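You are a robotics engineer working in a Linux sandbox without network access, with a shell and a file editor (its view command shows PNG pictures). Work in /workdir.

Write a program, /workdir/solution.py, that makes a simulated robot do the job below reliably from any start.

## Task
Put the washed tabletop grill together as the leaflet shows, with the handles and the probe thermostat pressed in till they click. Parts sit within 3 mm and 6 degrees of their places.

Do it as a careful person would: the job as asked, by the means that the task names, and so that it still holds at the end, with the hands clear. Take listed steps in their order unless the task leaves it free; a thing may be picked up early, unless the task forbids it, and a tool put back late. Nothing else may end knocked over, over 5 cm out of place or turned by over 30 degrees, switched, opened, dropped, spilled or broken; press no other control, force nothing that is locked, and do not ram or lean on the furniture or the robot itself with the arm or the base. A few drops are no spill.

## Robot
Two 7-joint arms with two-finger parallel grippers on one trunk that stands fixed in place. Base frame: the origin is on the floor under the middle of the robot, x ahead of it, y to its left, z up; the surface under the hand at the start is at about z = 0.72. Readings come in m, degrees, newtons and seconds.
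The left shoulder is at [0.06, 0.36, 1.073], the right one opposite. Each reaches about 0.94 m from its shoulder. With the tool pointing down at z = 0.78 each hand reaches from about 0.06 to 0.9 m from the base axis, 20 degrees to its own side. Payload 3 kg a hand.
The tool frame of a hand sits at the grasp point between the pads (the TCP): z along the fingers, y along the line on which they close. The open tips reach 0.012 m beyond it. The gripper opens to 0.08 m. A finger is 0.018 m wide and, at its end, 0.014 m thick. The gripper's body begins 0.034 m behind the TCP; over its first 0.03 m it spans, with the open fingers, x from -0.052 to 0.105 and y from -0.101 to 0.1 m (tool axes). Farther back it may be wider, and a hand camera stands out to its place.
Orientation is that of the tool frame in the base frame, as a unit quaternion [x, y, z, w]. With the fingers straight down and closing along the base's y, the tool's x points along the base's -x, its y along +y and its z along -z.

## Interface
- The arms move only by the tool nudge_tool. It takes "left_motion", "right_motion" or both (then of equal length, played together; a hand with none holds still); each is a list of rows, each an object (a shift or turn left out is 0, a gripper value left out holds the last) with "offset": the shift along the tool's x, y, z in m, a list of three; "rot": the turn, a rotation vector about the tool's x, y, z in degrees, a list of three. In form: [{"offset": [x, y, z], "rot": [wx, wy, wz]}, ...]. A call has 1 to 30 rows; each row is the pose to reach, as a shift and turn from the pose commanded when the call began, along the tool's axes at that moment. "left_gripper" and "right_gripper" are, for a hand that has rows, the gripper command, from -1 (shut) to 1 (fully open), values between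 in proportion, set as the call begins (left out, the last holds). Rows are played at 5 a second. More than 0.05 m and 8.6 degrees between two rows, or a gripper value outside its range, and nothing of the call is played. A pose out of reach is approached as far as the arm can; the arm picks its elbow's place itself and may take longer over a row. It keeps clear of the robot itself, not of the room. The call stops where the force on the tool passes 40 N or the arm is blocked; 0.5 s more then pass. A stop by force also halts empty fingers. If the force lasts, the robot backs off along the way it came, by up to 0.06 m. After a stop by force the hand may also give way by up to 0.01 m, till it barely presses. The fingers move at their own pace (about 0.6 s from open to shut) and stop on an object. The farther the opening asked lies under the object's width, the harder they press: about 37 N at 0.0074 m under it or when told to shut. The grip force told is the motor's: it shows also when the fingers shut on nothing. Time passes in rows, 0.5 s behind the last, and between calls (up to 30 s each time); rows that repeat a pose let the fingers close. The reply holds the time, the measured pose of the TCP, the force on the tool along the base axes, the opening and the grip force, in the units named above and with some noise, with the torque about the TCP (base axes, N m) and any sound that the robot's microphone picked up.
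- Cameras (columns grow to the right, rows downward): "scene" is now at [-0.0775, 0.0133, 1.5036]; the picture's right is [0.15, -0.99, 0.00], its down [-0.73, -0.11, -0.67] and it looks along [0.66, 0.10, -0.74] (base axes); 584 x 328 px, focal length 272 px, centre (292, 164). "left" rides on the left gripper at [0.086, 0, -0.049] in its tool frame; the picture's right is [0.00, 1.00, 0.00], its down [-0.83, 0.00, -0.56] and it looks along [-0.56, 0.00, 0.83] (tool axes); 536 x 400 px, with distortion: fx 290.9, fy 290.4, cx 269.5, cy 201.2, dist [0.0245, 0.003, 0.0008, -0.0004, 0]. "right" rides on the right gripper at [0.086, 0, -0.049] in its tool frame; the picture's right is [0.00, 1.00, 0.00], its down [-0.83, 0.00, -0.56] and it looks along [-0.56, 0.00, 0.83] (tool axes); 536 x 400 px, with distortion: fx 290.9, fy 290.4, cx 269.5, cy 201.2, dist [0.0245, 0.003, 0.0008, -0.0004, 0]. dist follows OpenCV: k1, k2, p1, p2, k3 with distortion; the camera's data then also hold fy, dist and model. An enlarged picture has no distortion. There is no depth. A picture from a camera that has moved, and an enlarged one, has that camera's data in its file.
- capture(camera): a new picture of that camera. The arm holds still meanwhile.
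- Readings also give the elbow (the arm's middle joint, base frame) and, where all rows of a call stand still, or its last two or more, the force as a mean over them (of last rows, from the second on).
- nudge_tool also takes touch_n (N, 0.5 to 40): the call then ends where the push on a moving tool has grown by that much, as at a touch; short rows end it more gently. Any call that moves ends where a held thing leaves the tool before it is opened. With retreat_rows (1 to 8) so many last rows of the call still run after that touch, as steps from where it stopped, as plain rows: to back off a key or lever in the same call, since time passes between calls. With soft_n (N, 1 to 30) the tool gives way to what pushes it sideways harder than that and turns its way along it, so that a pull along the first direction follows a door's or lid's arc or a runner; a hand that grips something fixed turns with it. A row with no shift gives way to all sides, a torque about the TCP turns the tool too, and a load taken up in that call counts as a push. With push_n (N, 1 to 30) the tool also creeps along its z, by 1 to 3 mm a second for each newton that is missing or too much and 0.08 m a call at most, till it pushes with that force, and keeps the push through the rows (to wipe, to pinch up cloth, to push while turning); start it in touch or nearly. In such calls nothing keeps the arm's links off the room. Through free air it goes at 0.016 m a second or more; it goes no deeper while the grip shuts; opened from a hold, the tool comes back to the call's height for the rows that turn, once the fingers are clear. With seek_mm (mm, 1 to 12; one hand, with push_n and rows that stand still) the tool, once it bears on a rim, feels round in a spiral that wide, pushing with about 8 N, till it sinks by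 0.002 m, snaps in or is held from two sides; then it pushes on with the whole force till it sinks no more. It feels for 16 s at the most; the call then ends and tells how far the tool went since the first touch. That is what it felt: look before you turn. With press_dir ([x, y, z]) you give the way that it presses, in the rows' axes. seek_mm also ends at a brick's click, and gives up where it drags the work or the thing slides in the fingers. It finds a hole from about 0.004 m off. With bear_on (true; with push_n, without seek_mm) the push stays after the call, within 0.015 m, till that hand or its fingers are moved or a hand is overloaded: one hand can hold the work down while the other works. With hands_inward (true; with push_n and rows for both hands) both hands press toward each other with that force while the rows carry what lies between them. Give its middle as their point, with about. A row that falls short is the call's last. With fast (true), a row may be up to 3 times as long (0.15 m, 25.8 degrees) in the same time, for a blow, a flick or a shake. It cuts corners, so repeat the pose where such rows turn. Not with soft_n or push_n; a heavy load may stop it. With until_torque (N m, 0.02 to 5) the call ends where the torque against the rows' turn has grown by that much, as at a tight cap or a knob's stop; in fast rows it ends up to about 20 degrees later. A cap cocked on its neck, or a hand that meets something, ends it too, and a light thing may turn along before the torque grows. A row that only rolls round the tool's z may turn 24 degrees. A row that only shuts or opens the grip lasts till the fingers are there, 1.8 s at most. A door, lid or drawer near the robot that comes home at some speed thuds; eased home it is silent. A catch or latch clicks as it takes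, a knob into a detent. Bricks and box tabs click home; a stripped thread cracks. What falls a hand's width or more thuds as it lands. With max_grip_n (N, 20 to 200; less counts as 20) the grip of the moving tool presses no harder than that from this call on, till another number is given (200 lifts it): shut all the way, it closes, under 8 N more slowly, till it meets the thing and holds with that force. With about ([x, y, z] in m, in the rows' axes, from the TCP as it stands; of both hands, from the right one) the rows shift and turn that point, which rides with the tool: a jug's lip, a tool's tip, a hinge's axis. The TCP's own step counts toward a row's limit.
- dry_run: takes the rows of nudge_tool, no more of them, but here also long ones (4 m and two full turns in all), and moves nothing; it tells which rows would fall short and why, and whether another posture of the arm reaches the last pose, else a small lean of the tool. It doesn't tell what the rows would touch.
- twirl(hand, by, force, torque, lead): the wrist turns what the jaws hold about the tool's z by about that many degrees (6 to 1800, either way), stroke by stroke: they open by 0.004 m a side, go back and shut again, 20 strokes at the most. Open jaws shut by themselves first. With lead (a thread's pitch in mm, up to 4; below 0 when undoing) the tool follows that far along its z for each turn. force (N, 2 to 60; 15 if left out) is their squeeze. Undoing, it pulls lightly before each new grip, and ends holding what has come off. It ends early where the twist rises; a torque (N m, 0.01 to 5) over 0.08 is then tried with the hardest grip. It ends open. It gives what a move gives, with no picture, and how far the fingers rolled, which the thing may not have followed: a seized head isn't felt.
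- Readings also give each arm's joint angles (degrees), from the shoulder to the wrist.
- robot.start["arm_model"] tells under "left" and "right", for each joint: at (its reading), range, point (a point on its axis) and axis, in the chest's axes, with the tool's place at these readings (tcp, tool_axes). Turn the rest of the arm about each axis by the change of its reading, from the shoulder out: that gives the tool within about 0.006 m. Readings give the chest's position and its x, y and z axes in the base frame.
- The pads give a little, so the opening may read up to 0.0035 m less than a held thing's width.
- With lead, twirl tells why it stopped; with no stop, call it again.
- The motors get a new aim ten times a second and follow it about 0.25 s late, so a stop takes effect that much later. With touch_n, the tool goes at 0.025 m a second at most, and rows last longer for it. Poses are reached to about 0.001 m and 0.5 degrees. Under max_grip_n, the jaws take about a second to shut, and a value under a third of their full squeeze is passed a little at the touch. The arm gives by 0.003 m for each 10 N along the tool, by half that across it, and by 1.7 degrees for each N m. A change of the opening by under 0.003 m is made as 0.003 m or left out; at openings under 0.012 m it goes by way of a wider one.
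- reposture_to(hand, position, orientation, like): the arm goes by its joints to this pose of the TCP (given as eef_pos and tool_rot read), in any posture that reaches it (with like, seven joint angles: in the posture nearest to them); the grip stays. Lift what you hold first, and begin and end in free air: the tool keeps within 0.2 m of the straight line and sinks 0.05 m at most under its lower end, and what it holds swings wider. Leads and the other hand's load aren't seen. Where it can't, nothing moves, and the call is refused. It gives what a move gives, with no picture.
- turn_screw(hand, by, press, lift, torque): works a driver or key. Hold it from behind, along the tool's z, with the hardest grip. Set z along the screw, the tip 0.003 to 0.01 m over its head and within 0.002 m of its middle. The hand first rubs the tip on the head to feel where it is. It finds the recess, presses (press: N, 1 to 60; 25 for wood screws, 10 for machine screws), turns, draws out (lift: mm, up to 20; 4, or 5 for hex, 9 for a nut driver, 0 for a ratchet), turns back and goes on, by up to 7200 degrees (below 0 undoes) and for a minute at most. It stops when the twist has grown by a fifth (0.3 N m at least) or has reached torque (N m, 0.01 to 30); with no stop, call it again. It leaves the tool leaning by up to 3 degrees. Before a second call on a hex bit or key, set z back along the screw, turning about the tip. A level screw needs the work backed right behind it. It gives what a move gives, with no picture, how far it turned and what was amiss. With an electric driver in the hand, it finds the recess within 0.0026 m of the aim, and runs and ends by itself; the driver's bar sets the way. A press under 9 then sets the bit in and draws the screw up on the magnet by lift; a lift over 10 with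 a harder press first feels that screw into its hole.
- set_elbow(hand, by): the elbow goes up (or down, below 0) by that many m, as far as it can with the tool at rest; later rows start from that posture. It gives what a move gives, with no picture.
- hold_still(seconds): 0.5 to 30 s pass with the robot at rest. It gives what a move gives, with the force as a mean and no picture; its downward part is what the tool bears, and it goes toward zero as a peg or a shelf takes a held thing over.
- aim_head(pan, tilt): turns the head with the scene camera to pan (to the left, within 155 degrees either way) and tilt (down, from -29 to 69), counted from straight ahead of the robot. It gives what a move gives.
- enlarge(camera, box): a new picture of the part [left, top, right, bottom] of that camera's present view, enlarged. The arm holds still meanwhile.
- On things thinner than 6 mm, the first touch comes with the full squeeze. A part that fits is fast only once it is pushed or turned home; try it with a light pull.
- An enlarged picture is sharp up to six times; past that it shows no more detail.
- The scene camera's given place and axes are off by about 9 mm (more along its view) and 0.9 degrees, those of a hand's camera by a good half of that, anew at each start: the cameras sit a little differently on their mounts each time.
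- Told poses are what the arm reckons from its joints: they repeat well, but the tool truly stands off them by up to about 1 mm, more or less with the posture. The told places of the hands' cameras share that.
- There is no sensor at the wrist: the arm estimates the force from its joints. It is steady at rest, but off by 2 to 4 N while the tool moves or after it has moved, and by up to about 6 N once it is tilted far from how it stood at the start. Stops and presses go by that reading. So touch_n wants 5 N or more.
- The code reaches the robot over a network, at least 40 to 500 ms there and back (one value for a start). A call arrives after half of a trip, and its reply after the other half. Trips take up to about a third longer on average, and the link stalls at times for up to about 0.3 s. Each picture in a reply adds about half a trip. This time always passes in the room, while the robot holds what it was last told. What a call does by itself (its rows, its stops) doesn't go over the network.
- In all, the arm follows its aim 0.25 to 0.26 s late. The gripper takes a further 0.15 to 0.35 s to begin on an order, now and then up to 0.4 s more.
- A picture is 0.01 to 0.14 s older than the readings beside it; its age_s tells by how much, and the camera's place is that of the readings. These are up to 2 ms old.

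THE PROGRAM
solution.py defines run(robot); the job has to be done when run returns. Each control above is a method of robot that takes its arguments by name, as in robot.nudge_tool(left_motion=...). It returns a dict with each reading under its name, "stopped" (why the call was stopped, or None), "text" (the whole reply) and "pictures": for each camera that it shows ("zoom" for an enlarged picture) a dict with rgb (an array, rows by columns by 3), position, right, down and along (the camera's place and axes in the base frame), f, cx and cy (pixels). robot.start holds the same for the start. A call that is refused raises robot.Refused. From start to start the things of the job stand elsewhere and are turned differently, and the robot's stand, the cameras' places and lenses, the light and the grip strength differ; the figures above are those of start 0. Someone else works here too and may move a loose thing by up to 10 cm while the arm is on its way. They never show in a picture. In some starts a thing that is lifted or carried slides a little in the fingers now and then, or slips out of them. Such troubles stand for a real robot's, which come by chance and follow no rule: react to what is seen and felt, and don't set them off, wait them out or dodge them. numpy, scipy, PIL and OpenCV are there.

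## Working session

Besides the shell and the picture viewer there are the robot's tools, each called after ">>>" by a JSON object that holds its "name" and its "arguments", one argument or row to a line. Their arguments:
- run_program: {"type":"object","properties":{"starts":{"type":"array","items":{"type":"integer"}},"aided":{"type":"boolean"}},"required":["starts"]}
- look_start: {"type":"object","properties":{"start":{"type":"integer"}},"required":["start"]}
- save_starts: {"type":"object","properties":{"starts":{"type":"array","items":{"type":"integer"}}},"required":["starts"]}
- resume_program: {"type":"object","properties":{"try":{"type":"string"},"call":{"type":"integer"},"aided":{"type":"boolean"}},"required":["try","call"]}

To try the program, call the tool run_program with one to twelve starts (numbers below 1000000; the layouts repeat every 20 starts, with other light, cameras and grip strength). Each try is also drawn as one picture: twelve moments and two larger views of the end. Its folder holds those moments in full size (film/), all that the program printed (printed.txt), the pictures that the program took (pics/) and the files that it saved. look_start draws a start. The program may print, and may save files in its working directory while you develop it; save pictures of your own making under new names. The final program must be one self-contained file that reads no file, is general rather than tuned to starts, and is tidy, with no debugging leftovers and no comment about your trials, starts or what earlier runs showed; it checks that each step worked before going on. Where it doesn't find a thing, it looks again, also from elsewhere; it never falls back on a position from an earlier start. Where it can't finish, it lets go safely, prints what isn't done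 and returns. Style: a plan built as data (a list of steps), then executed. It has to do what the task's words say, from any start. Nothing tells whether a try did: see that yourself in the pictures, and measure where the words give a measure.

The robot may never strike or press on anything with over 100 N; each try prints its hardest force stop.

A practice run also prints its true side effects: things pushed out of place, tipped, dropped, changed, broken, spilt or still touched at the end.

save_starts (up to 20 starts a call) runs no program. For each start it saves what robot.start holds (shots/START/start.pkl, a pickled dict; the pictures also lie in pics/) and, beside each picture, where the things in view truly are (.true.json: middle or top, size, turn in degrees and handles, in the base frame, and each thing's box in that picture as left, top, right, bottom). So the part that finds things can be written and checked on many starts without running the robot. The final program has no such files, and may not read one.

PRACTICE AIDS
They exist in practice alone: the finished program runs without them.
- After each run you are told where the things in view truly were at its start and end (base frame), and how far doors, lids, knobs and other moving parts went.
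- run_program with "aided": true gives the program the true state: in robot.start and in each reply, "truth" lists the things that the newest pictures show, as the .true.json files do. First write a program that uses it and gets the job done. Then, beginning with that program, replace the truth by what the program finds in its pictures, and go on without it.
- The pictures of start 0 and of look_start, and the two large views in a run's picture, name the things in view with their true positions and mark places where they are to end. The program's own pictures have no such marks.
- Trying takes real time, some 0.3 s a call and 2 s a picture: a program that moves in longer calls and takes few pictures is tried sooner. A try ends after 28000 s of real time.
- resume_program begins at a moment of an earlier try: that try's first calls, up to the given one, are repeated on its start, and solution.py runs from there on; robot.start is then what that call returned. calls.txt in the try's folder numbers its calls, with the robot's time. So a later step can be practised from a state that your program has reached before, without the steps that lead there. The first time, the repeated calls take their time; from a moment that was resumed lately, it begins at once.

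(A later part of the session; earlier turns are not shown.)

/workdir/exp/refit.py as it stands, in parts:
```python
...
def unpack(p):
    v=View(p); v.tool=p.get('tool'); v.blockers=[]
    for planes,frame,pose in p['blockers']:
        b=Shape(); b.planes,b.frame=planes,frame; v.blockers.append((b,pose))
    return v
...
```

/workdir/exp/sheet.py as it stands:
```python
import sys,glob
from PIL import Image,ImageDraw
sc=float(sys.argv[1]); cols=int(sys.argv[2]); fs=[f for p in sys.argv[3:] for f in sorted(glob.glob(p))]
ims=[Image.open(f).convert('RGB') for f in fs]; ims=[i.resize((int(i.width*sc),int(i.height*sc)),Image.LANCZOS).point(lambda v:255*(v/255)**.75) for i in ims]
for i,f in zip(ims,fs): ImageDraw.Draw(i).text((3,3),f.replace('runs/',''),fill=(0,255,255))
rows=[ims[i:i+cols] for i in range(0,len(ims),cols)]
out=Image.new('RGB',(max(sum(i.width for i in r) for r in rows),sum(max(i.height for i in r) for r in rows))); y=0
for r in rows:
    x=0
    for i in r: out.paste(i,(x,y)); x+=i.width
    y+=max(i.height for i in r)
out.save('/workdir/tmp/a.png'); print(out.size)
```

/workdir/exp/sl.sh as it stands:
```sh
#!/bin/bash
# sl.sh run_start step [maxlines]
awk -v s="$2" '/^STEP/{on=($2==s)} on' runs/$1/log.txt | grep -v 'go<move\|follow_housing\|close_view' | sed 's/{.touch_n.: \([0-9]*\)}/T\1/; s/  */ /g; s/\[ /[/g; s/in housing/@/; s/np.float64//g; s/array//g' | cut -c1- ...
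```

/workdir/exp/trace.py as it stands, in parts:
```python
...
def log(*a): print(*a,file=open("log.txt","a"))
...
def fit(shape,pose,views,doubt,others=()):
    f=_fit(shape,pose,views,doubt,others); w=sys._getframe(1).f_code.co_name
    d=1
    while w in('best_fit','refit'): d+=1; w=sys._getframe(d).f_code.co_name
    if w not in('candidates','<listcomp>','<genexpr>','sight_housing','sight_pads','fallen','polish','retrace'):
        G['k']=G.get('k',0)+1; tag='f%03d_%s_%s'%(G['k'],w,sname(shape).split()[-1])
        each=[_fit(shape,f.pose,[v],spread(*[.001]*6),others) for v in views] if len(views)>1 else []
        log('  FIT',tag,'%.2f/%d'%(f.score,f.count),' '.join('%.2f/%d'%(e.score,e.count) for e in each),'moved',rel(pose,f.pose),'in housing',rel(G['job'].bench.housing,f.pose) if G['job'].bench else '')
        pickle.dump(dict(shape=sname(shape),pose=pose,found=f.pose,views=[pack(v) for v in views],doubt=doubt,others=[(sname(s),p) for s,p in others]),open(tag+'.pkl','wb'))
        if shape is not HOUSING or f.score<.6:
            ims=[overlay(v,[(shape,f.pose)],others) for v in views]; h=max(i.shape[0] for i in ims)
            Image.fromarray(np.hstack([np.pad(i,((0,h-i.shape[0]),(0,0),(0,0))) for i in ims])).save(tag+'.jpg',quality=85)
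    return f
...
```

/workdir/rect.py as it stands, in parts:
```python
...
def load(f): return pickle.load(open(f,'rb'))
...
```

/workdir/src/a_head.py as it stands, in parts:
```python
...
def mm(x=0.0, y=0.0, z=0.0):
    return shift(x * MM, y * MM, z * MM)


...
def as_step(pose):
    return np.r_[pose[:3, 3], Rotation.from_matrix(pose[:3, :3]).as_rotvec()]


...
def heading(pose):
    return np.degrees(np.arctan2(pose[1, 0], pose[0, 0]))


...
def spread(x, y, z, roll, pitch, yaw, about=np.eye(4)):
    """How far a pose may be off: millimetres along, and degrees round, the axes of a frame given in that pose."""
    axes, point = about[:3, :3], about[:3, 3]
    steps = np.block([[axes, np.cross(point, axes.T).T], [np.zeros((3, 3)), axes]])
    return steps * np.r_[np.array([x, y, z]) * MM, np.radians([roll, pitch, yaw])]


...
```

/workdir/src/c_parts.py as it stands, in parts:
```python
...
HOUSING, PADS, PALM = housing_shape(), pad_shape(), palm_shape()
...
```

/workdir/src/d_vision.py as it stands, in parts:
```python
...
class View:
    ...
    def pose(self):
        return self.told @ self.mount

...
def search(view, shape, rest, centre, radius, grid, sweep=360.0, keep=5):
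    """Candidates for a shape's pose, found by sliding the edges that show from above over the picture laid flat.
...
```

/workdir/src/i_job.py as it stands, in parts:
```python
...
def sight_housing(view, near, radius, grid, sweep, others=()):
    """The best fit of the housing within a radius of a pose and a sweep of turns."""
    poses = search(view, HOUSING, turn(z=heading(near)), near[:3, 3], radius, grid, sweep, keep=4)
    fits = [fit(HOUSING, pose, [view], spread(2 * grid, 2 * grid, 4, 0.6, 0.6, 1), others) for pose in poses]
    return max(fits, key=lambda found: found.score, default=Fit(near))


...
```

```bash
cd /workdir && cat > exp/gt.py <<'E'
import sys,glob,re
# verify lean of guards and warmer offset vs truth
for d in sorted(glob.glob(sys.argv[1]),key=lambda d:int(d.split('start')[1])):
    L=open(d+'/log.txt').read().split('\n'); last={}; ins={}; st=None; T=''
    for l in L:
        if l.startswith('STEP'): st=int(l.split()[1])
        if st in(10,11,12,13) and '_verify_' in l and 'housing ' not in l.split('moved')[0]:
            last[st]=[float(x) for x in re.search(r'moved \[(.*?)\]',l).group(1).split()]
        if st==13 and 'INSERT' in l: ins=l.split('off')[1].split('cl')[0]
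        if l.startswith('TRUTH'): T=l
    if 13 not in last: continue
    g=lambda p:re.findall(p+r'\((.*?)\)',T)
    sl=sorted(g('sloped_splash_guard'),key=lambda s:-float(s.split(',')[1])); f=lambda s:s.split(',')[1]+'/'+s.split(',')[-1]
    print(d[-10:],'L %.1f->%s  R %.1f->%s  B %.1f->%s  W %.1f,%.1f->%s'%(last[10][3],f(sl[0]) if sl else '',last[11][3],f(sl[-1]) if sl else '',last[12][3],[s.split(',')[0]+'/'+s.split(',')[-1] for s in g('long_splash_guard')],*last[13][:2],[s.split('|')[0] for s in g('bun_warmer')]),ins)
E
python3 exp/gt.py 'runs/021_*'; exp/sl.sh 021_start83 0 40 200
```

```text
21_start80 L 2.1->127/4  R -2.4->-128/1  B -3.0->['91/3']  W -0.8,0.2->['43,-1,106']  [-0.  -0.8 -1.7] 
21_start81 L 2.3->127/4  R -2.1->-129/1  B -7.0->['91/4']  W 0.6,0.2->['43,0,106']  [ 0.   0.1 -0.2] 
21_start82 L 2.4->128/1  R -2.5->-127/4  B -2.2->['91/2']  W 0.8,0.6->['44,1,106']  [ 0.4 -0.3 -0.6] 
21_start84 L 2.4->127/3  R -2.9->-127/3  B -2.5->['91/3']  W 1.6,0.9->['44,1,106']  [ 0.2  1.5 -0.7] 
21_start85 L 3.0->129/0  R -2.0->-126/6  B 2.0->['91/3']  W -1.0,1.8->['42,4,106']  [-0.1  0.7 -0.6] 
21_start86 L 2.1->129/1  R -2.4->-126/6  B -1.2->['91/3']  W -0.2,2.4->['43,4,106']  [ 0.2  1.5 -0.3] 
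21_start87 L 3.0->126/6  R -2.5->-127/3  B -2.3->['91/3']  W -0.5,0.8->['43,-1,106']  [ 0.1 -0.2  0.4] 
21_start88 L 2.4->127/3  R -2.1->-128/2  B 2.6->['91/3']  W -2.1,0.6->['43,-1,106']  [ 0.7  0.2 -0.9] 
21_start89 L 2.6->127/3  R -2.5->-128/2  B -2.2->['91/2']  W 0.2,-0.6->['43,0,106']  [ 0.8  0.8 -0.3] 
21_start90 L 2.2->128/1  R -2.8->-127/4  B -2.4->['91/3']  W -1.1,-1.2->['44,2,106']  [ 0.   0.2 -0.1] 
21_start91 L 2.1->127/2  R -1.9->-128/1  B -2.2->['90/2']  W -0.0,-0.1->['43,0,106']  [ 0.8  0.5 -0.5] 
STEP 0 grease chute call 51 t 153 real 453
 TAKE grease chute right hold 0 slack 0 at [-14.7 -393.3 6.9 -0.5 -0.2 0.2] to [-89. 0. 38. 0. 0. 0.]
 FIT f006_take_chute 0.89/208 moved [0.2 0.6 -0.5 0.2 0.3 -0.2] @ [-14.2 -392.5 6.4 -0.3 0. 0.1]
 #56 t160 r go<feel<take n9 T7 err [0.4 -0.3 0.2 0.1 -0.3 0.1] F [0.6 0.9 0.6] gap 28.2 q [-6 33 13 126 -19 23 -68] 
 #57 t163 r go<feel<take n9 T5 err [-0.2 0.6 -0.5 0.1 0.1 -0. ] F [0.4 0.8 0.7] gap 28.2 q [-5 34 12 125 -20 22 -67] 
 #58 t164 r set_gap<take<take n4 g0 err [0.1 0. 0.9 0. 0. 0. ] F [0.6 0.6 1.9] gap 16.6 q 
 #59 t167 r go<feel<take n10 T14 err [-0.4 -0.3 -0.9 0. 0. 0. ] F [-1.2 0. -0.7] gap 16.6 q [-7 30 14 127 -18 25 -68] 
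 FIT f009_measure_grip_chute 0.73/215 0.85/147 0.46/68 moved [-0.2 1. -0.9 0.1 0.7 -0.2] @ [-89. 13.7 89.1 -0.1 0.7 -0.3]
 FIT f010_measure_grip_chute 0.73/218 0.85/149 0.47/69 moved [-0.4 1.1 -1. 0.2 1.2 -0.2] @ [-89.3 13.8 89. -0. 1.2 -0.3]
 FIT f013_measure_grip_chute 0.74/175 0.85/148 0.13/27 moved [-0.2 0.4 -0.6 0. 0.7 -0.2] @ [-87.7 -11.3 67.9 -0.1 -0.4 0.5]
 FIT f014_measure_grip_chute 0.74/176 0.85/149 0.08/27 moved [-0.4 -0.2 0.2 0.1 0.8 0. ] @ [-88. -11. 67.8 0.1 0.4 0.4]
 FIT f017_measure_grip_chute 0.78/227 0.91/164 0.43/64 moved [-0.2 1.2 -1. 0.2 0.7 -0.3] @ [-92.2 10.4 67.3 0.4 0.2 0. ]
 FIT f018_measure_grip_chute 0.79/226 0.92/164 0.44/63 moved [-0.2 1. -0.5 0.3 0.6 -0.1] @ [-92.4 10.6 67.2 0.4 0.8 -0. ]
 FIT f021_measure_grip_chute 0.76/226 0.90/164 0.39/62 moved [-0.2 0.7 -0.8 0.1 0.7 -0.3] @ [-89.1 -10.3 69.3 -0.5 -0.5 -0.2]
 FIT f022_measure_grip_chute 0.77/227 0.91/166 0.40/62 moved [-0.3 -0.4 0.2 -0. 0.7 -0. ] @ [-89.4 -10.3 69.2 -0.5 0.2 -0.3]
 #77 t189 r go<feel<insert n14 T8 err [-0.5 -1. -6.3 0.1 0. 0.3] F [1.7 0.4 0.1] gap 17.0 q [28 42 19 101 -20 41 -32] stopped in row 13 (right hand): TOUCH 
 INSERT True off [0.9 0.5 6.3] clicked False
 #78 t190 r set_gap<let_go<put n4 g26.0 err [0. 0. 0. 0. 0. 0.] F [0.7 0.5 0.6] gap 25.9 q 
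 FIT f025_verify_chute 0.77/45 0.61/28 0.44/19 moved [2.5 0. -2.1 -0.2 1.3 0.8] @ [-86.5 0. 35.9 -0.2 1.3 0.8]
 FIT f026_verify_chute 0.89/28 0.76/24 0.16/5 moved [2.6 6.9 -3.7 -3.2 1.5 1.9] @ [-86.4 6.9 34.3 -3.2 1.5 1.9]
 ISAT False [2.6 6.9 -3.7 -3.2 1.5 1.9]
 FIT f028_examine_chute 0.39/338 0.41/163 0.36/175 moved [3.6 0.4 2.7 -1. 1.7 0.4] @ [-85.4 0.4 40.7 -1. 1.7 0.4]
 FIT f029_examine_chute 0.77/112 0.81/49 0.74/63 moved [8.3 6.3 -7. -1.3 2.3 2.1] @ [-80.7 6.3 31. -1.3 2.3 2.1]
 ISAT False [8.3 6.3 -7. -1.3 2.3 2.1]
 TROUBLE(choose) Lost('the grease chute cannot be brought to its place by either hand') call 87
 RETRACE 1 grease chute last [-80.7 6.3 31. -1.3 2.3 2.1] -> [(([-80.7, 11.7, 30.7, -1.3, 2.3, 2.1]), True)] 25s
 TROUBLE(choose) Lost('the grease chute cannot be brought to its place by either hand') call 95
 RETRACE 2 grease chute last [-80.7 11.7 30.7 -1.3 2.3 2.1] -> [(([-80.7, 11.8, 30.6, -1.3, 2.3, 2. ]), True)] 26s
 TROUBLE(choose) Lost('the grease chute cannot be brought to its place by either hand') call 103
 RETRACE 3 grease chute last [-80.7 11.8 30.6 -1.3 2.3 2. ] -> [(([-80.6, 11.8, 30.9, -1.2, 2.2, 2.1]), True)] 23s
 TROUBLE(choose) Lost('the grease chute cannot be brought to its place by either hand') call 111
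 RETRACE 4 grease chute last [-80.6 11.8 30.9 -1.2 2.2 2.1] -> [(([-80.7, 11.9, 30.9, -1.1, 2.3, 2.1]), True)] 28s
 TROUBLE(choose) Lost('the grease chute cannot be brought to its place by either hand') call 119
 RETRACE 5 grease chute last [-80.7 11.9 30.9 -1.1 2.3 2.1] -> [(([-80.7, 12.1, 31. , -0.9, 2.2, 2.3]), True)] 26s
 TROUBLE(choose) Lost('the grease chute cannot be brought to its place by either hand') call 127
 RETRACE 6 grease chute last [-80.7 12.1 31. -0.9 2.2 2.3] -> [(([-80.7, 11.9, 30.9, -0.9, 2.1, 2.3]), True)] 26s
 TROUBLE(choose) Lost('the grease chute cannot be brought to its place by either hand') call 135
TRUTH grill_housing(0,0,31|-90,0) cooking_plate(-96,339,19|-84,0) heat_reflector(90,383,15|84,0) insulator(80,-306,19|-42,0) insulator(-62,-337,19|-91,0) insulator(-1,-219,19|158,0) insulator(-15,-344
END t 325 real 777 calls 138
```

```bash
cd /workdir && grep 'FIT.*housing ' runs/021_start83/log.txt | grep '_housing' | head -22 | sed 's/  */ /g; s/in housing/@/' | cut -c1-170; ls runs/021_start83 | head -40 | tr '\n' ' '
```

```text
 FIT f003_get_bearings_housing 0.63/1519 moved [-5.1 -1.1 2.7 -0.3 -3.3 -0.6] @ [32.4 11.6 -5.1 -0.1 -3.3 -1.1]
 FIT f005_follow_housing_housing 0.65/1519 moved [-0.1 -0.2 0. -0. -0. -0. ] @ [-0.1 -0.2 0. -0. -0. -0. ]
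 FIT f007_follow_housing_housing 0.47/709 moved [-0.3 0.4 -0. -0. -0. 0.1] @ [-0.3 0.4 -0. -0. -0. 0.1]
 FIT f008_close_view_housing 0.54/225 moved [ 1.5 1.6 1.7 0.1 -0.1 0. ] @ [ 1.5 1.6 1.7 0.1 -0.1 0. ]
 FIT f011_follow_housing_housing 0.54/642 moved [-0. -0.1 0. 0. 0. -0. ] @ [-0. -0.1 0. 0. 0. -0. ]
 FIT f012_close_view_housing 0.48/81 moved [ 2.7 -0. 0.3 -0. -0. 0. ] @ [ 2.7 -0. 0.3 -0. -0. 0. ]
 FIT f015_follow_housing_housing 0.54/606 moved [ 0. 0.5 0. -0. 0. 0.1] @ [ 0. 0.5 0. -0. 0. 0.1]
 FIT f016_close_view_housing 0.65/102 moved [ 2.8 0.6 0.8 0. -0. 0. ] @ [ 2.8 0.6 0.8 0. -0. 0. ]
 FIT f019_follow_housing_housing 0.55/619 moved [-0. -0.1 -0. -0. 0. -0. ] @ [-0. -0.1 -0. -0. 0. -0. ]
 FIT f020_close_view_housing 0.40/79 moved [ 1. -0. 0.2 0. -0. -0. ] @ [ 3.8 0.5 1.1 0. -0.1 0. ]
 FIT f023_follow_housing_housing 0.52/820 moved [-0. 0. 0. 0. 0. -0.] @ [-0. 0. 0. 0. 0. -0.]
 FIT f024_close_view_housing 0.57/75 moved [ 2.6 -0. 0.3 0. -0.1 -0. ] @ [ 5.4 0.5 1.1 0. -0.1 0. ]
 FIT f027_follow_housing_housing 0.72/1520 moved [-0.7 -0.1 -0. 0. 0. 0.1] @ [-0.7 -0.1 -0. 0. 0. 0.1]
calls.txt f001_calibrate_?.jpg f001_calibrate_?.pkl f002_calibrate_?.jpg f002_calibrate_?.pkl f003_get_bearings_housing.pkl f004_examine_warmer.jpg f004_examine_warmer.pkl f005_follow_housing_housing.pkl f006_take_chute.jpg f006_take_chute.pkl f007_follow_housing_housing.jpg f007_follow_housing_housing.pkl f008_close_view_housing.jpg f008_close_view_housing.pkl f009_measure_grip_chute.jpg f009_measure_grip_chute.pkl f010_measure_grip_chute.jpg f010_measure_grip_chute.pkl f011_follow_housing_housing.jpg f011_follow_housing_housing.pkl f012_close_view_housing.jpg f012_close_view_housing.pkl f013_measure_grip_chute.jpg f013_measure_grip_chute.pkl f014_measure_grip_chute.jpg f014_measure_grip_chute.pkl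 f015_follow_housing_housing.jpg f015_follow_housing_housing.pkl f016_close_view_housing.pkl f017_measure_grip_chute.jpg f017_measure_grip_chute.pkl f018_measure_grip_chute.jpg f018_measure_grip_chute.pkl f019_follow_housing_housing.jpg f019_follow_housing_housing.pkl f020_close_view_housing.jpg f020_close_view_housing.pkl f021_measure_grip_chute.jpg f021_measure_grip_chute.pkl 
```

```bash
cd /workdir && head -30 runs/021_start83/log.txt | sed 's/  */ /g; s/in housing/@/' | cut -c1-150 | grep -v 'go<move'; for s in 80 81 82 84 85 86 87 88 89 90 91; do grep 'get_bearings_housing' runs/021_start$s/log.txt | sed 's/  */ /g; s/in housing/@/' | cut -c1-150; done; python3 exp/sheet.py 0.6 2 runs/021_start83/f008_*.jpg runs/021_start83/f007_*.jpg runs/021_start83/f012_*.jpg runs/021_start83/f024_*.jpg; grep -n "def calibrate" -B32 -A50 src/d_vision.py
```

```text
 FIT f001_calibrate_? 0.94/82 moved [ 0. -0.5 -0.9 0. -0. -0. ] @ [ 66.2 51.2 249.3 -169.8 -58.8 -0.8]
 FIT f002_calibrate_? 0.91/60 moved [ 0.8 -0.4 -1.1 0. -0. -0.1] @ [ 20.1 32.7 260. -164.8 -62.9 -13.4]
 FIT f003_get_bearings_housing 0.63/1519 moved [-5.1 -1.1 2.7 -0.3 -3.3 -0.6] @ [32.4 11.6 -5.1 -0.1 -3.3 -1.1]
 RECOGNISE cooking plate v [1, 2] [array([-95.4, 339.2, 7. , -0.2, -0. , 6. ])] missing 0 scores [0.89, 0.17, 0.19] 13s
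 RECOGNISE heat reflector v [1, 2] [array([ 91.4, 383.7, 6.9, -0.5, -0.2, 174.3])] missing 0 scores [0.82, 0.37, 0.17] 25s
 RECOGNISE long splash guard v [3, 4] [array([195.9, -33.7, 5.1, -3. , -3. , 86. ])] missing 0 scores [0.81, 0.03, 0.52] 34s
 RECOGNISE sloped splash guard v [3, 4] [array([146.4, -29.9, 4.9, 3. , -3.3, -94.1]), array([171.7, -31.6, 5.2, 3.3, -3.7, -94. ])] missing 0 scores 
 RECOGNISE grease cup v [5, 6] [array([-133.9, -351.2, 6.3, -0.6, 0.8, 85.1])] missing 0 scores [0.88, 0.35, 0.22] 12s
 RECOGNISE probe thermostat v [5, 6] [array([ -94.9, -234.8, 5. , 0.2, 0.1, 0.5])] missing 0 scores [0.93, 0.63, 0.42] 21s
 RECOGNISE heating element v [5, 6] [array([ 167.9, -368.5, 6.4, -1.8, 0.4, -5. ])] missing 0 scores [0.92, 0.46, 0.41] 18s
 FIT f003_get_bearings_housing 0.94/1514 moved [-4.3 -1.5 4.3 -0.3 0.3 -0.3] @ [ 2.5 -10.1 9.9 0.2 -0.2 -0.5]
 FIT f003_get_bearings_housing 0.96/1516 moved [ 0.3 0. -0.3 -0. -0.1 -0. ] @ [19.5 -5.5 -0.4 -0.2 -0.7 -0.1]
 FIT f003_get_bearings_housing 0.91/1514 moved [ 6. 2.1 -5.5 0.4 -0.4 0.4] @ [ 9.9 16.4 -7.2 0.3 -0.3 -0.4]
 FIT f003_get_bearings_housing 0.94/1560 moved [-0.4 -0.1 0.4 -0.1 0. -0. ] @ [ -3.8 -10.1 3.2 -0.2 -0.4 -0.4]
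 FIT f003_get_bearings_housing 0.94/1566 moved [ 8.4 1.6 -9. 0. -0.8 0. ] @ [ 14.2 -17.6 -13.8 -0.5 -0.3 -0.4]
 FIT f003_get_bearings_housing 0.96/1515 moved [ 0.8 0.1 -0.8 -0.1 -0.1 -0.1] @ [ -6.5 -14.3 -5.6 -1.4 -0. -0.2]
 FIT f003_get_bearings_housing 0.94/1517 moved [-6.7 -1.1 7.1 -0.5 0.5 -0.5] @ [ 9.9 6.4 15.8 0.4 -1.1 0.7]
 FIT f003_get_bearings_housing 0.92/1515 moved [-12.6 -0.9 13.4 0.9 0.9 0.8] @ [ 0.7 6. 17.1 0.7 -0.8 -0. ]
 FIT f003_get_bearings_housing 0.94/1515 moved [-4.9 -1.3 5.1 -0.3 0.5 -0.3] @ [-1.7 8.8 11.8 0.7 0. -0.1]
 FIT f003_get_bearings_housing 0.95/1516 moved [-2. -0.6 1.9 -0.3 0.1 -0.3] @ [-5.9 5. 4.7 -0.9 0. 0.4]
 FIT f003_get_bearings_housing 0.94/1565 moved [-0.7 -0.2 0.6 -0.1 0. -0.1] @ [ 3.4 -2.7 3.1 -0.3 0. 0.5]
(1007, 712)
206-    used = sum(shape.hides(eye, points, -0.12 * MM) for eye in eyes) <= 1
207-    points, tangents, bright = apply(rest, points), tangents @ rest[:3, :3].T, bright @ rest[:3, :3].T
208-    used = np.flatnonzero(used & (abs(tangents[:, 2]) < 0.7))
209-    used = used[np.linspace(0, len(used) - 1, min(len(used), 130)).astype(int)]
210-    points, tangents, bright = points[used], tangents[used], bright[used]
211-    signed = np.linalg.norm(bright[:, :2], axis=1) > 0.3
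212-    facing = np.where(signed, np.arctan2(bright[:, 1], bright[:, 0]), np.arctan2(tangents[:, 0], -tangents[:, 1]))
213-    sides = np.where(abs(tangents[:, 0]) > abs(tangents[:, 1]), points[:, 1] > 0, 2 + (points[:, 0] > 0))
214-
215-    step, extent = grid * MM, np.linalg.norm(points[:, :2], axis=1).max()
216-    inner, margin = int(radius / step), int(extent / step) + 2
217-    levels = np.rint((points[:, 2].max() - points[:, 2]) / (3.5 * step)).astype(int)
218-    maps = {level: edge_maps(view, centre + Z * points[levels == level, 2].mean(), inner + margin, step)
219-            for level in set(levels)}
220-
221-    size, turns = 2 * inner + 1, int(np.radians(sweep) * extent / (1.6 * step)) + 1
222-    best, best_yaw = np.full((size, size), -1, np.float32), np.zeros((size, size))
223-    for yaw in ((np.arange(turns) + 0.5) / turns - 0.5) * sweep:
224-        offsets = np.rint(apply(turn(z=yaw), points)[:, :2] / step).astype(int) + margin
225-        sectors = np.rint((facing + np.radians(yaw)) * 12 / np.pi).astype(int) % np.where(signed, 24, 12)
226-        sums = np.zeros((4, size, size), np.float32)
227-        for (i, j), side, level, sign, sector in zip(offsets, sides, levels, signed, sectors):
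228-            sums[side] += maps[level](sign, sector)[j:j + size, i:i + size]
229-        total = np.sqrt(np.maximum(sums, 0)).sum(0)
230-        best_yaw[total > best] = yaw
231-        np.maximum(best, total, out=best)
232-    rows, columns = np.nonzero((best == cv2.dilate(best, np.ones((7, 7)))) & (best > 0))
233-    order = np.argsort(-best[rows, columns])[:keep]
234-    return [shift(*centre) @ shift((i - inner) * step, (j - inner) * step) @ turn(z=best_yaw[j, i]) @ rest
235-            for j, i in zip(rows[order], columns[order])]
236-
237-
238:def calibrate(pad_view, shape, pose, doubt, views, sightings):
239-    """Finds how a camera truly sits on its hand, from views of one standing shape and a view of the pads.
240-
241-    sightings are the shape's poses as each view alone gives them. The views' shared mount is changed in place.
242-    Returns the shape's pose, a factor for the focal length, and how far the views stray from their told poses.
243-    """
244-    mount, start, factor, pads_show = pad_view.mount, pose, 1.0, False
245-    told = [view.told for view in (pad_view, *views)]
246-    for view, sighting in zip(views, sightings):
247-        view.told = pose @ inv(sighting) @ view.told
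248-    views = [pad_view, *views]
249-    allowed = np.diag(block_diag(doubt, spread(6, 6, 9, 1, 1, 1), 0.005, spread(0.1, 0.1, 0.1, 0.15, 0.15, 0.15),
250-                                 *[spread(0.6, 0.6, 0.6, 0.08, 0.08, 0.08)] * len(sightings)))
251-    for stage, width in enumerate((3.0, 3.0, 2.0, 2.0, 2.0, 1.5, 1.2, 1.0, 1.0)):
252-        if stage == 3:
253-            pads = fit(PADS, pad_view.tool, [pad_view], spread(1.5, 1.5, 2, 0.1, 0.1, 0.2))
254-            pads_show = pads.score > 0.65 and apart(pads.pose, pad_view.tool)[0] < 6 * MM
255-            pad_view.told = pad_view.tool @ inv(pads.pose) @ pad_view.told
256-        state = np.concatenate([as_step(inv(start) @ pose), as_step(mount), [factor - 1]]
257-                               + [as_step(inv(first) @ view.told) for first, view in zip(told, views)])
258-        matrix, vector = np.diag(allowed ** -2), -state / allowed ** 2
259-        for i, view in list(enumerate(views))[not pads_show:]:
260-            edges = Edges(view, shape, pose, 2 * width + 0.5) if i else Edges(view, PADS, view.tool, 2 * width + 0.5)
261-            offsets, weights = edges.weigh(width)
262-            slopes = np.zeros((edges.count, len(allowed)))
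263-            slopes[:, 0:6] = edges.by_pose * (i > 0)
264-            slopes[:, 6:12] = slopes[:, 13 + 6 * i:19 + 6 * i] = edges.by_camera
265-            slopes[:, 12] = np.sum((edges.pixels - view.centre) * edges.normals, 1)
266-            matrix += 4 * slopes.T @ (slopes * weights[:, None])
267-            vector += 4 * slopes.T @ (weights * offsets)
268-        step = np.linalg.solve(matrix, vector)
269-        pose, mount[:], factor = pose @ as_pose(step[0:6]), mount @ as_pose(step[6:12]), factor * (1 + step[12])
270-        for i, view in enumerate(views):
271-            view.told = view.told @ as_pose(step[13 + 6 * i:19 + 6 * i])
272-            view.focal *= 1 + step[12]
273-    return pose, factor, max(apart(first, view.told)[0] for first, view in zip(told, views))
274-
275-
```

View /workdir/tmp/a.png

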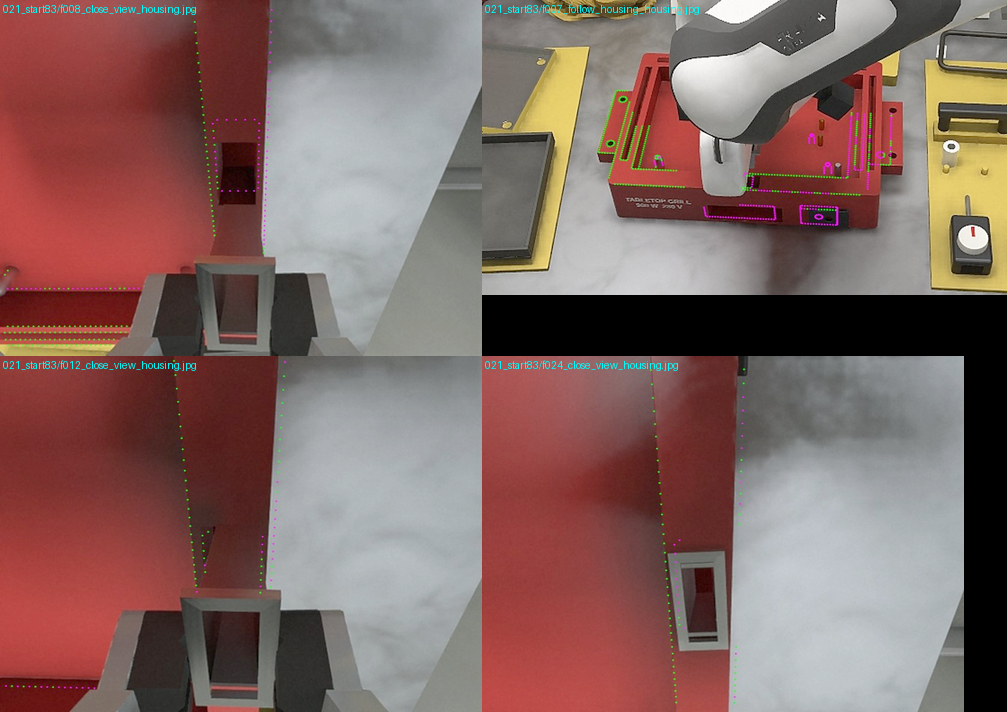

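```bash
cd /workdir && awk '/^STEP/{on=1} on' runs/021_start83/log.txt | sed 's/  */ /g; s/in housing/@/' | grep '#' | sed -n 7,22p | cut -c1-170; cat > tmp/x.py <<'E'
from dev import *
st=pickle.load(open('runs/021_start83/state00.pkl','rb')); print(st['housing'][:3,3],heading(st['housing']))
for c in st['cams']: s=as_step(c[1]); print((s[:3]*1000).round(1),np.degrees(s[3:]).round(2),c[2])
E
./py tmp/x.py
```

```text
 #60 t168 r go<move<travel n3 err [ 0.7 0.4 0.5 -0. 0. 0.1] F [0.6 0.5 0. ] gap 16.6 q 
 #61 t171 r go<move<travel n12 err [ 0. 1.5 -0.9 -0. -0.2 -0.3] F [1.2 0.7 0.5] gap 17.0 q [ 27 39 21 100 -18 44 -33] 
 #64 t174 r go<move<line_up n4 err [-0.4 0.2 0.7 -0.2 -0. 0.2] F [ 1.1 1.2 -0.3] gap 17.0 q 
 #65 t176 r go<move<settle n4 err [-0. 0.1 -0.9 0.3 -0. -0.2] F [-0.7 -0.8 1.4] gap 17.0 q 
 #68 t178 r go<move<line_up n3 err [ 0.1 -0.6 0.2 -0.1 -0. 0.1] F [-0.7 -0.8 -0.3] gap 17.0 q 
 #69 t179 r go<move<settle n3 err [ 0.3 0.7 -0.1 -0.1 -0. 0.1] F [-1.3 0.1 -0.6] gap 17.0 q 
 #72 t182 r go<move<line_up n3 err [ 0.4 -0.6 0.9 -0.2 0.1 -0. ] F [ 0.3 1.1 -0.1] gap 17.0 q 
 #73 t183 r go<move<settle n3 err [-0.1 0.5 -0.7 0.3 0.1 -0. ] F [ 1.1 2. -0.8] gap 17.0 q 
 #76 t185 r go<move<settle n3 err [ 0.6 0.3 -0.1 0.1 0. -0.2] F [ 1. -0.3 0.9] gap 17.0 q 
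 #77 t189 r go<feel<insert n14 {'touch_n': 8} err [-0.5 -1. -6.3 0.1 0. 0.3] F [1.7 0.4 0.1] gap 17.0 q [ 28 42 19 101 -20 41 -32] stopped in row 13 (right hand): TOUCH 
 #78 t190 r set_gap<let_go<put n4 g26.0 err [0. 0. 0. 0. 0. 0.] F [0.7 0.5 0.6] gap 25.9 q 
 #79 t192 r go<move<let_go n6 err [-0.2 0.2 -0.1 0. 0. 0. ] F [ 1.5 -1. 0.5] gap 25.9 q 
 #82 t197 r go<move<travel n16 g80.0 err [-1.6 0. -1.5 0.1 0.3 -0.2] F [-0.9 -0.1 1.4] gap 80.0 q [-12 -27 -3 154 -2 54 -14] 
 #84 t200 l go<move<travel n11 g80.0 err [ 1.3 -0.3 1.3 -0.2 -0.2 0.2] F [ 1.4 -0.1 -0.8] gap 80.0 q [ 10 18 18 124 0 50 28] 
 #86 t204 l go<move<travel n12 g80.0 err [-0.1 0.4 -0.4 0.2 0.2 0.2] F [ 1.1 -1.1 -1.1] gap 80.0 q [ 9 18 24 124 -20 50 -28] 
 #88 t211 l go<move<travel n12 g80.0 err [-0.4 0.5 -0.5 0.3 -0.2 -0.2] F [ 1.5 -1.6 0.3] gap 80.0 q [ 9 5 20 127 5 59 26] 
[0.61 0.11 0.72] -0.14605247009374323
[ 0.9 -2.  -1.2] [ 0.15 -0.31 -0.06] 0.9962211634576457
[ 3.3  0.  12.6] [ 0.39 -0.27  0.21] 0.99635358814277
[ 27.  -41.9 -22.4] [-3.28 -0.91 -0.7 ] 1.0
```

```bash
cd /workdir && cat > tmp/x.py <<'E'
from exp.refit import *
import glob,time
for f in sorted(glob.glob('runs/021_start8[3057]/f003_get_bearings_housing.pkl')):
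    d=pickle.load(open(f,'rb')); v=unpack(d['views'][0]); st=pickle.load(open(f.replace('f003_get_bearings_housing','state00'),'rb')); H=st['table']; s=''
    t=time.time()
    for level in(0,12,-12,24,-24):
        g=sight_housing(v,mm(z=level)@H,.05,1.5,8); g2=fit(HOUSING,g.pose,[v],spread(6,6,6,1,1,1)); s+=' %.2f>%.2f z%.0f'%(g.score,g2.score,(g2.pose[2,3]-H[2,3])*1000)
    print(f[5:16],s,'%.0fs'%(time.time()-t))
E
OMP_NUM_THREADS=1 ./py tmp/x.py; exp/sl.sh 021_start82 6 70 200 | grep -v 'take<take\|feel<take' | cut -c1-170 | head -50
```

```text
021_start80  0.90>0.94 z10 0.94>0.94 z11 0.70>0.89 z4 0.75>0.94 z13 0.51>0.65 z-15 3s
021_start83  0.48>0.63 z-5 0.94>0.95 z25 0.51>0.67 z0 0.95>0.95 z25 0.50>0.65 z-13 3s
021_start85  0.76>0.94 z-14 0.67>0.93 z-12 0.95>0.95 z-15 0.60>0.66 z8 0.94>0.95 z-15 3s
021_start87  0.76>0.94 z16 0.94>0.94 z17 0.65>0.93 z14 0.91>0.94 z17 0.50>0.66 z-10 3s
STEP 6 heating element call 240 t 475 real 1094
 TAKE heating element right hold 9 slack 0 at [166.2 -248. 6.6 -0.4 -0.2 164.1] to [96.2 -265.6 6.6 0.2 0.3 -135.9]
 FIT f110_take_element 0.93/360 moved [-1.4 -0.2 -1. 0.3 -0.4 -0.1] @ [167.7 -248.2 5.6 0.2 0.1 164.1]
 FIT f113_measure_grip_element 0.32/334 0.35/194 0.27/139 moved [1.2 0.7 -1.8 1.5 0.2 0.5] @ [96.9 -266.6 52. 1.2 -1.6 -135.6]
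 FIT f114_measure_grip_element 0.28/340 0.34/166 0.23/174 moved [2.7 -2.3 -15.9 13.3 1.4 1.1] @ [93.8 -265.5 37.9 8.2 -15. -134.2]
 TROUBLE Trouble('the heating element cannot be made out in the fingers') call 254
 #259 t515 r go<feel<put_back n6 T6 err [0.2 -0.5 -0.9 -0. -0.3 0.2] F [-1.1 0.6 0.5] gap 6.1 q 
 #260 t520 r go<feel<put_back n18 T7 err [-0.5 -0.1 0.1 -0.4 -0. 0.2] F [-2.1 0.5 2.1] gap 6.1 q [12 74 22 51 -24 59 -43] 
 #261 t521 r go<feel<put_back n7 T6 err [-0. 0.6 -3.7 -0.2 0.1 -0.3] F [-1.6 -0.4 1.4] gap 6.1 q stopped in row 5 (right hand): TOUCH 
 #262 t523 r set_gap<let_go<recover n4 g15.100000000000001 err [-0.6 -0.6 -0.4 -0.1 0.1 0.1] F [-2.5 -0.3 1.9] gap 15.0 q 
 RETRACE 1 heating element last [166.5 -248.1 3.4 0.6 0.4 164.3] -> [(([165.6, -248.1, 6.6, 0.4, -0.1, 164.9]), False)] 19s
 TAKE heating element right hold 9 slack 0 at [165.6 -248.1 6.6 0.4 -0.1 164.9] to [95.9 -266.7 6.6 -0.4 -0.2 -135.1]
 FIT f117_take_element 0.94/360 moved [-0. -0.7 -0.9 0.1 0. 0. ] @ [165.7 -247.4 5.7 0.4 0.1 164.9]
 FIT f120_measure_grip_element 0.32/334 0.34/197 0.28/137 moved [1. -0.5 -0.4 0.1 -0. 0.3] @ [96.6 -266.3 54.2 -0.3 -0.2 -134.8]
 FIT f121_measure_grip_element 0.30/375 0.27/225 0.35/151 moved [1.3 2.8 -18.2 8.3 0.3 0.5] @ [98.7 -268.9 36.3 4.1 -9.6 -134.4]
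 TROUBLE Trouble('the heating element cannot be made out in the fingers') call 286
 #291 t577 r go<feel<put_back n6 T6 err [-0.2 0.6 -0.1 -0. 0.4 0.2] F [-1.1 0.4 -0.9] gap 6.1 q 
 #292 t581 r go<feel<put_back n18 T7 err [0. -0.6 0. 0. -0. -0.3] F [-2.8 2.4 2.2] gap 6.1 q [10 74 24 52 -28 59 -43] 
 #293 t583 r go<feel<put_back n7 T6 err [0.4 -0. -3.7 0. 0. -0.2] F [-0.5 2.3 1.1] gap 6.1 q stopped in row 6 (right hand): TOUCH 
 #294 t585 r set_gap<let_go<recover n4 g15.100000000000001 err [0.1 -0.1 -0.2 0. -0. -0.1] F [-0.8 2.2 1.8] gap 15.0 q 
 RETRACE 2 heating element last [165.2 -247.2 4.7 -0. 0.2 165.1] -> [(([164.4, -247.3, 6.3, 0.3, 0.1, 165.8]), False)] 25s
 TAKE heating element right hold 9 slack 0 at [164.4 -247.3 6.3 0.3 0.1 165.8] to [94.9 -266.9 6.3 -0.2 -0.2 -134.2]
 FIT f124_take_element 0.93/360 moved [0.3 -0.6 -0.7 0.1 -0.1 0.1] @ [164.2 -246.6 5.6 0.5 0.1 165.9]
 TROUBLE Lost('the heating element slipped out of the fingers') call 318
 RETRACE 3 heating element last [109.6 -254.2 53.2 -0.3 -0.1 -146.1] -> [(([113.7, -260.5, 6.4, -0.2, 0.1, -159.6]), True)] 50s
 TAKE heating element left hold 2 slack 0 at [113.7 -260.5 6.4 -0.2 0.1 -159.6] to [-153. 182.1 0.1 -0. -0. -180. ]
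 FIT f127_take_element 0.95/423 moved [0.6 0.1 -0.1 -0. 0.1 -0. ] @ [113. -261.1 6.3 -0.1 0.2 -159.7]
 FIT f130_measure_grip_element 0.73/672 0.65/281 0.78/392 moved [-0.1 0.5 -0.3 0.1 -0.2 0.3] @ [-153.5 181.4 46.6 -0.6 0.4 -179.7]
 FIT f131_measure_grip_element 0.73/671 0.66/279 0.78/392 moved [-0.1 0.5 -0.3 0. -0.3 0.4] @ [-153.5 181.4 46.6 -0.8 0.4 -179.7]
 FIT f134_measure_grip_element 0.78/670 0.76/280 0.80/391 moved [-0.1 0.5 -0.3 -0.1 -0.2 0.3] @ [-154.1 181.9 24.6 -0.3 0.1 -179.8]
 FIT f135_measure_grip_element 0.78/669 0.75/278 0.81/391 moved [0. -0. -0.1 -0.2 -0.3 0.1] @ [-154.2 181.8 24.6 -0.7 0.1 -179.7]
 #350 t720 l go<feel<insert n18 T8 err [-1.2 -0.3 -5.5 0.2 0.2 0.3] F [0. -1. 0.2] gap 43.8 q [-32 30 18 138 18 18 -124] stopped in row 16 (left hand): TOUCH 
 INSERT True off [-0.4 0.3 -0.4] clicked False
 #351 t722 l set_gap<let_go<put n4 g52.8 err [0. 0. 0. 0. 0. 0.] F [0.4 -1.1 -0.3] gap 52.8 q 
 FIT f138_verify_element 0.85/875 0.83/416 0.87/459 moved [1.3 -0.3 -0.2 -0.1 -0.7 -0.5] @ [-154.3 182.4 -0. 1. -0.2 179.5]
 ISAT True [1.3 -0.3 -0.2 -0.1 -0.7 -0.5]
 ISAT True [1.3 -0.3 -0.2 -0.1 -0.7 -0.5]
 TAKE heating element left hold 3 slack 0 at [-154.3 182.4 -0. 1. -0.2 179.5] to [0. -74. 39.7 0. 0. 0. ]
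 FIT f140_take_element 0.94/254 moved [-0. -2.3 -0.1 -0. 0.4 0.1] @ [-154.3 184.6 -0.2 0.4 -0.3 179.6]
 FIT f143_measure_grip_element 0.78/523 0.86/243 0.72/280 moved [-0. 0.7 -0.2 0.3 0.5 -0.1] @ [-0.8 -72.5 91.6 0.3 0.9 -0.4]
 FIT f144_measure_grip_element 0.78/523 0.86/243 0.71/280 moved [-0. 0.7 -0.1 0.3 0.6 -0.1] @ [-0.9 -72.5 91.6 0.3 1. -0.4]
 FIT f147_measure_grip_element 0.82/520 0.85/244 0.79/277 moved [0.1 0.7 -0.1 0.3 0.3 0. ] @ [-0.6 -74. 70.2 -0.2 0.1 0.2]
 FIT f148_measure_grip_element 0.82/520 0.86/243 0.79/277 moved [0.1 0. 0. 0. -0.1 0.1] @ [-0.6 -73.9 70.2 -0.2 0.2 0.2]
 #377 t767 l go<feel<insert n21 T8 err [-0.2 0.3 -6.4 -0. 0.3 0.4] F [1.9 0.5 0.1] gap 43.8 q [6 40 10 108 -12 33 -67] stopped in row 19 (left hand): TOUCH 
 INSERT True off [0.3 -0.2 0.4] clicked False
 #378 t768 l set_gap<let_go<put n4 g52.8 err [-0.2 -0.5 0.1 0. 0. 0. ] F [1.5 0.1 0.7] gap 52.8 q 
 FIT f151_verify_element 0.92/582 0.91/238 0.92/342 moved [-1.2 -0.4 0.6 0. 0.1 -0.3] @ [-1.2 -74.4 40.3 0. 0.1 -0.3]
 ISAT True [-1.2 -0.4 0.6 0. 0.1 -0.3]
 ISAT True [-1.2 -0.4 0.6 0. 0.1 -0.3]
```

```bash
cd /workdir && python3 exp/sheet.py 0.6 1 runs/021_start82/f113_*.jpg runs/021_start82/f121_*.jpg; exp/sl.sh 021_start82 6 200 200 | grep 'feel<take\|take<take' | head -12 | cut -c1-150;  grep -n "def element_shape" -A22 src/c_parts.py
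```

```text
(1008, 712)
 #247 t495 r go<feel<take n9 T7 err [-1.4 0. -0.4 0.1 0. -0.1] F [-1.6 -0.1 1.6] gap 17.6 q [11 73 22 52 -25 59 -43] 
 #248 t498 r go<feel<take n10 T5 err [0.2 0.3 0.5 0. 0.1 -0.1] F [-1.7 -0.1 3.8] gap 17.6 q [11 74 22 52 -25 58 -43] 
 #249 t499 r set_gap<take<take n4 g0 err [0.1 -0.1 -0.1 -0. -0. 0.2] F [-1.5 -0.5 4.1] gap 6.1 q 
 #250 t502 r go<feel<take n10 T14 err [0.6 0.3 0.5 -0.1 0.1 -0.2] F [-2.1 2.8 -1.3] gap 6.1 q [10 70 22 55 -24 59 -43] 
 #279 t557 r go<feel<take n8 T7 err [0.1 -0.2 -0.5 -0.1 0.4 0. ] F [-2. -0.2 3.4] gap 17.9 q 
 #280 t559 r go<feel<take n10 T5 err [-0.5 0.6 0. 0.3 0. 0. ] F [-3. 0.3 3. ] gap 17.9 q [10 74 24 53 -27 58 -43] 
 #281 t561 r set_gap<take<take n4 g0 err [0.2 -0.1 -0.2 0. 0. 0. ] F [-2.8 -0.1 3.4] gap 6.1 q 
 #282 t564 r go<feel<take n10 T14 err [0.1 0.2 0.5 -0.1 0.2 -0. ] F [-3.3 0.5 -1.8] gap 6.1 q [9 70 24 56 -27 60 -42] 
 #313 t622 r go<feel<take n8 T7 err [-0.1 -1. 0.2 0.2 -0.1 -0.1] F [-1.8 0.6 1.3] gap 17.9 q 
 #314 t625 r go<feel<take n9 T5 err [-0.2 0.4 -0.4 0.2 -0.1 0.4] F [-1.9 -0.6 2.9] gap 17.9 q [12 73 21 53 -23 58 -45] 
 #315 t627 r set_gap<take<take n4 g0 err [0.1 -0. -0.1 -0. -0.2 -0. ] F [-2. -1.2 3. ] gap 6.1 q 
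 #316 t629 r go<feel<take n10 T14 err [0.4 -0.2 0.9 -0.1 0.2 0. ] F [-1.3 1. -2.7] gap 6.1 q [11 69 21 56 -23 59 -44] 
67:def element_shape():
68-    s = Shape(2)
69-    s.box((-22, 22), (-12, 12), (0, 22))
70-    s.box((-12, 12), (150, 156), (0, 8.7))
71-    s.rod((-22, 153, 12.4), (22, 153, 12.4), 6.6, glare=-1)
72-    for side in (1, -1):
73-        s.circle((12 * side, 0, 22), 7.4, inside=-1)
74-        s.rod((12 * side, 12, 12.4), (12 * side, 20, 12.4), 6.6, glare=-1)
75-        s.rod((17 * side, 27, 12.4), (26 * side, 32.8, 12.4), 6.6, glare=-1)
76-        s.rod((34 * side, 45, 12.4), (34 * side, 141, 12.4), 6.6, glare=-1)
77-    return s
78-
79-
80-def plate_shape():
81-    s = Shape(3)
82-    s.block((-79.5, 81), (-120, 120), (10, 14))
83-    s.box((77, 81), (-120, 120), (10, 26))
84-    s.rectangle((-74, 74), (-113, 113), 0)
85-    s.loop([(-72, 0, 14), (-50.7, 12.3, 14), (-50.7, -12.3, 14)], inside=1, mark=1)
86-    for side in (1, -1):
87-        s.box((-81, -77), sorted((12 * side, 120 * side)), (10, 26))
88-        s.box((-77, 77), sorted((116 * side, 120 * side)), (10, 26))
89-        s.block(sorted((74 * side, 71.5 * side)), (-113, 113), (0, 10))
```

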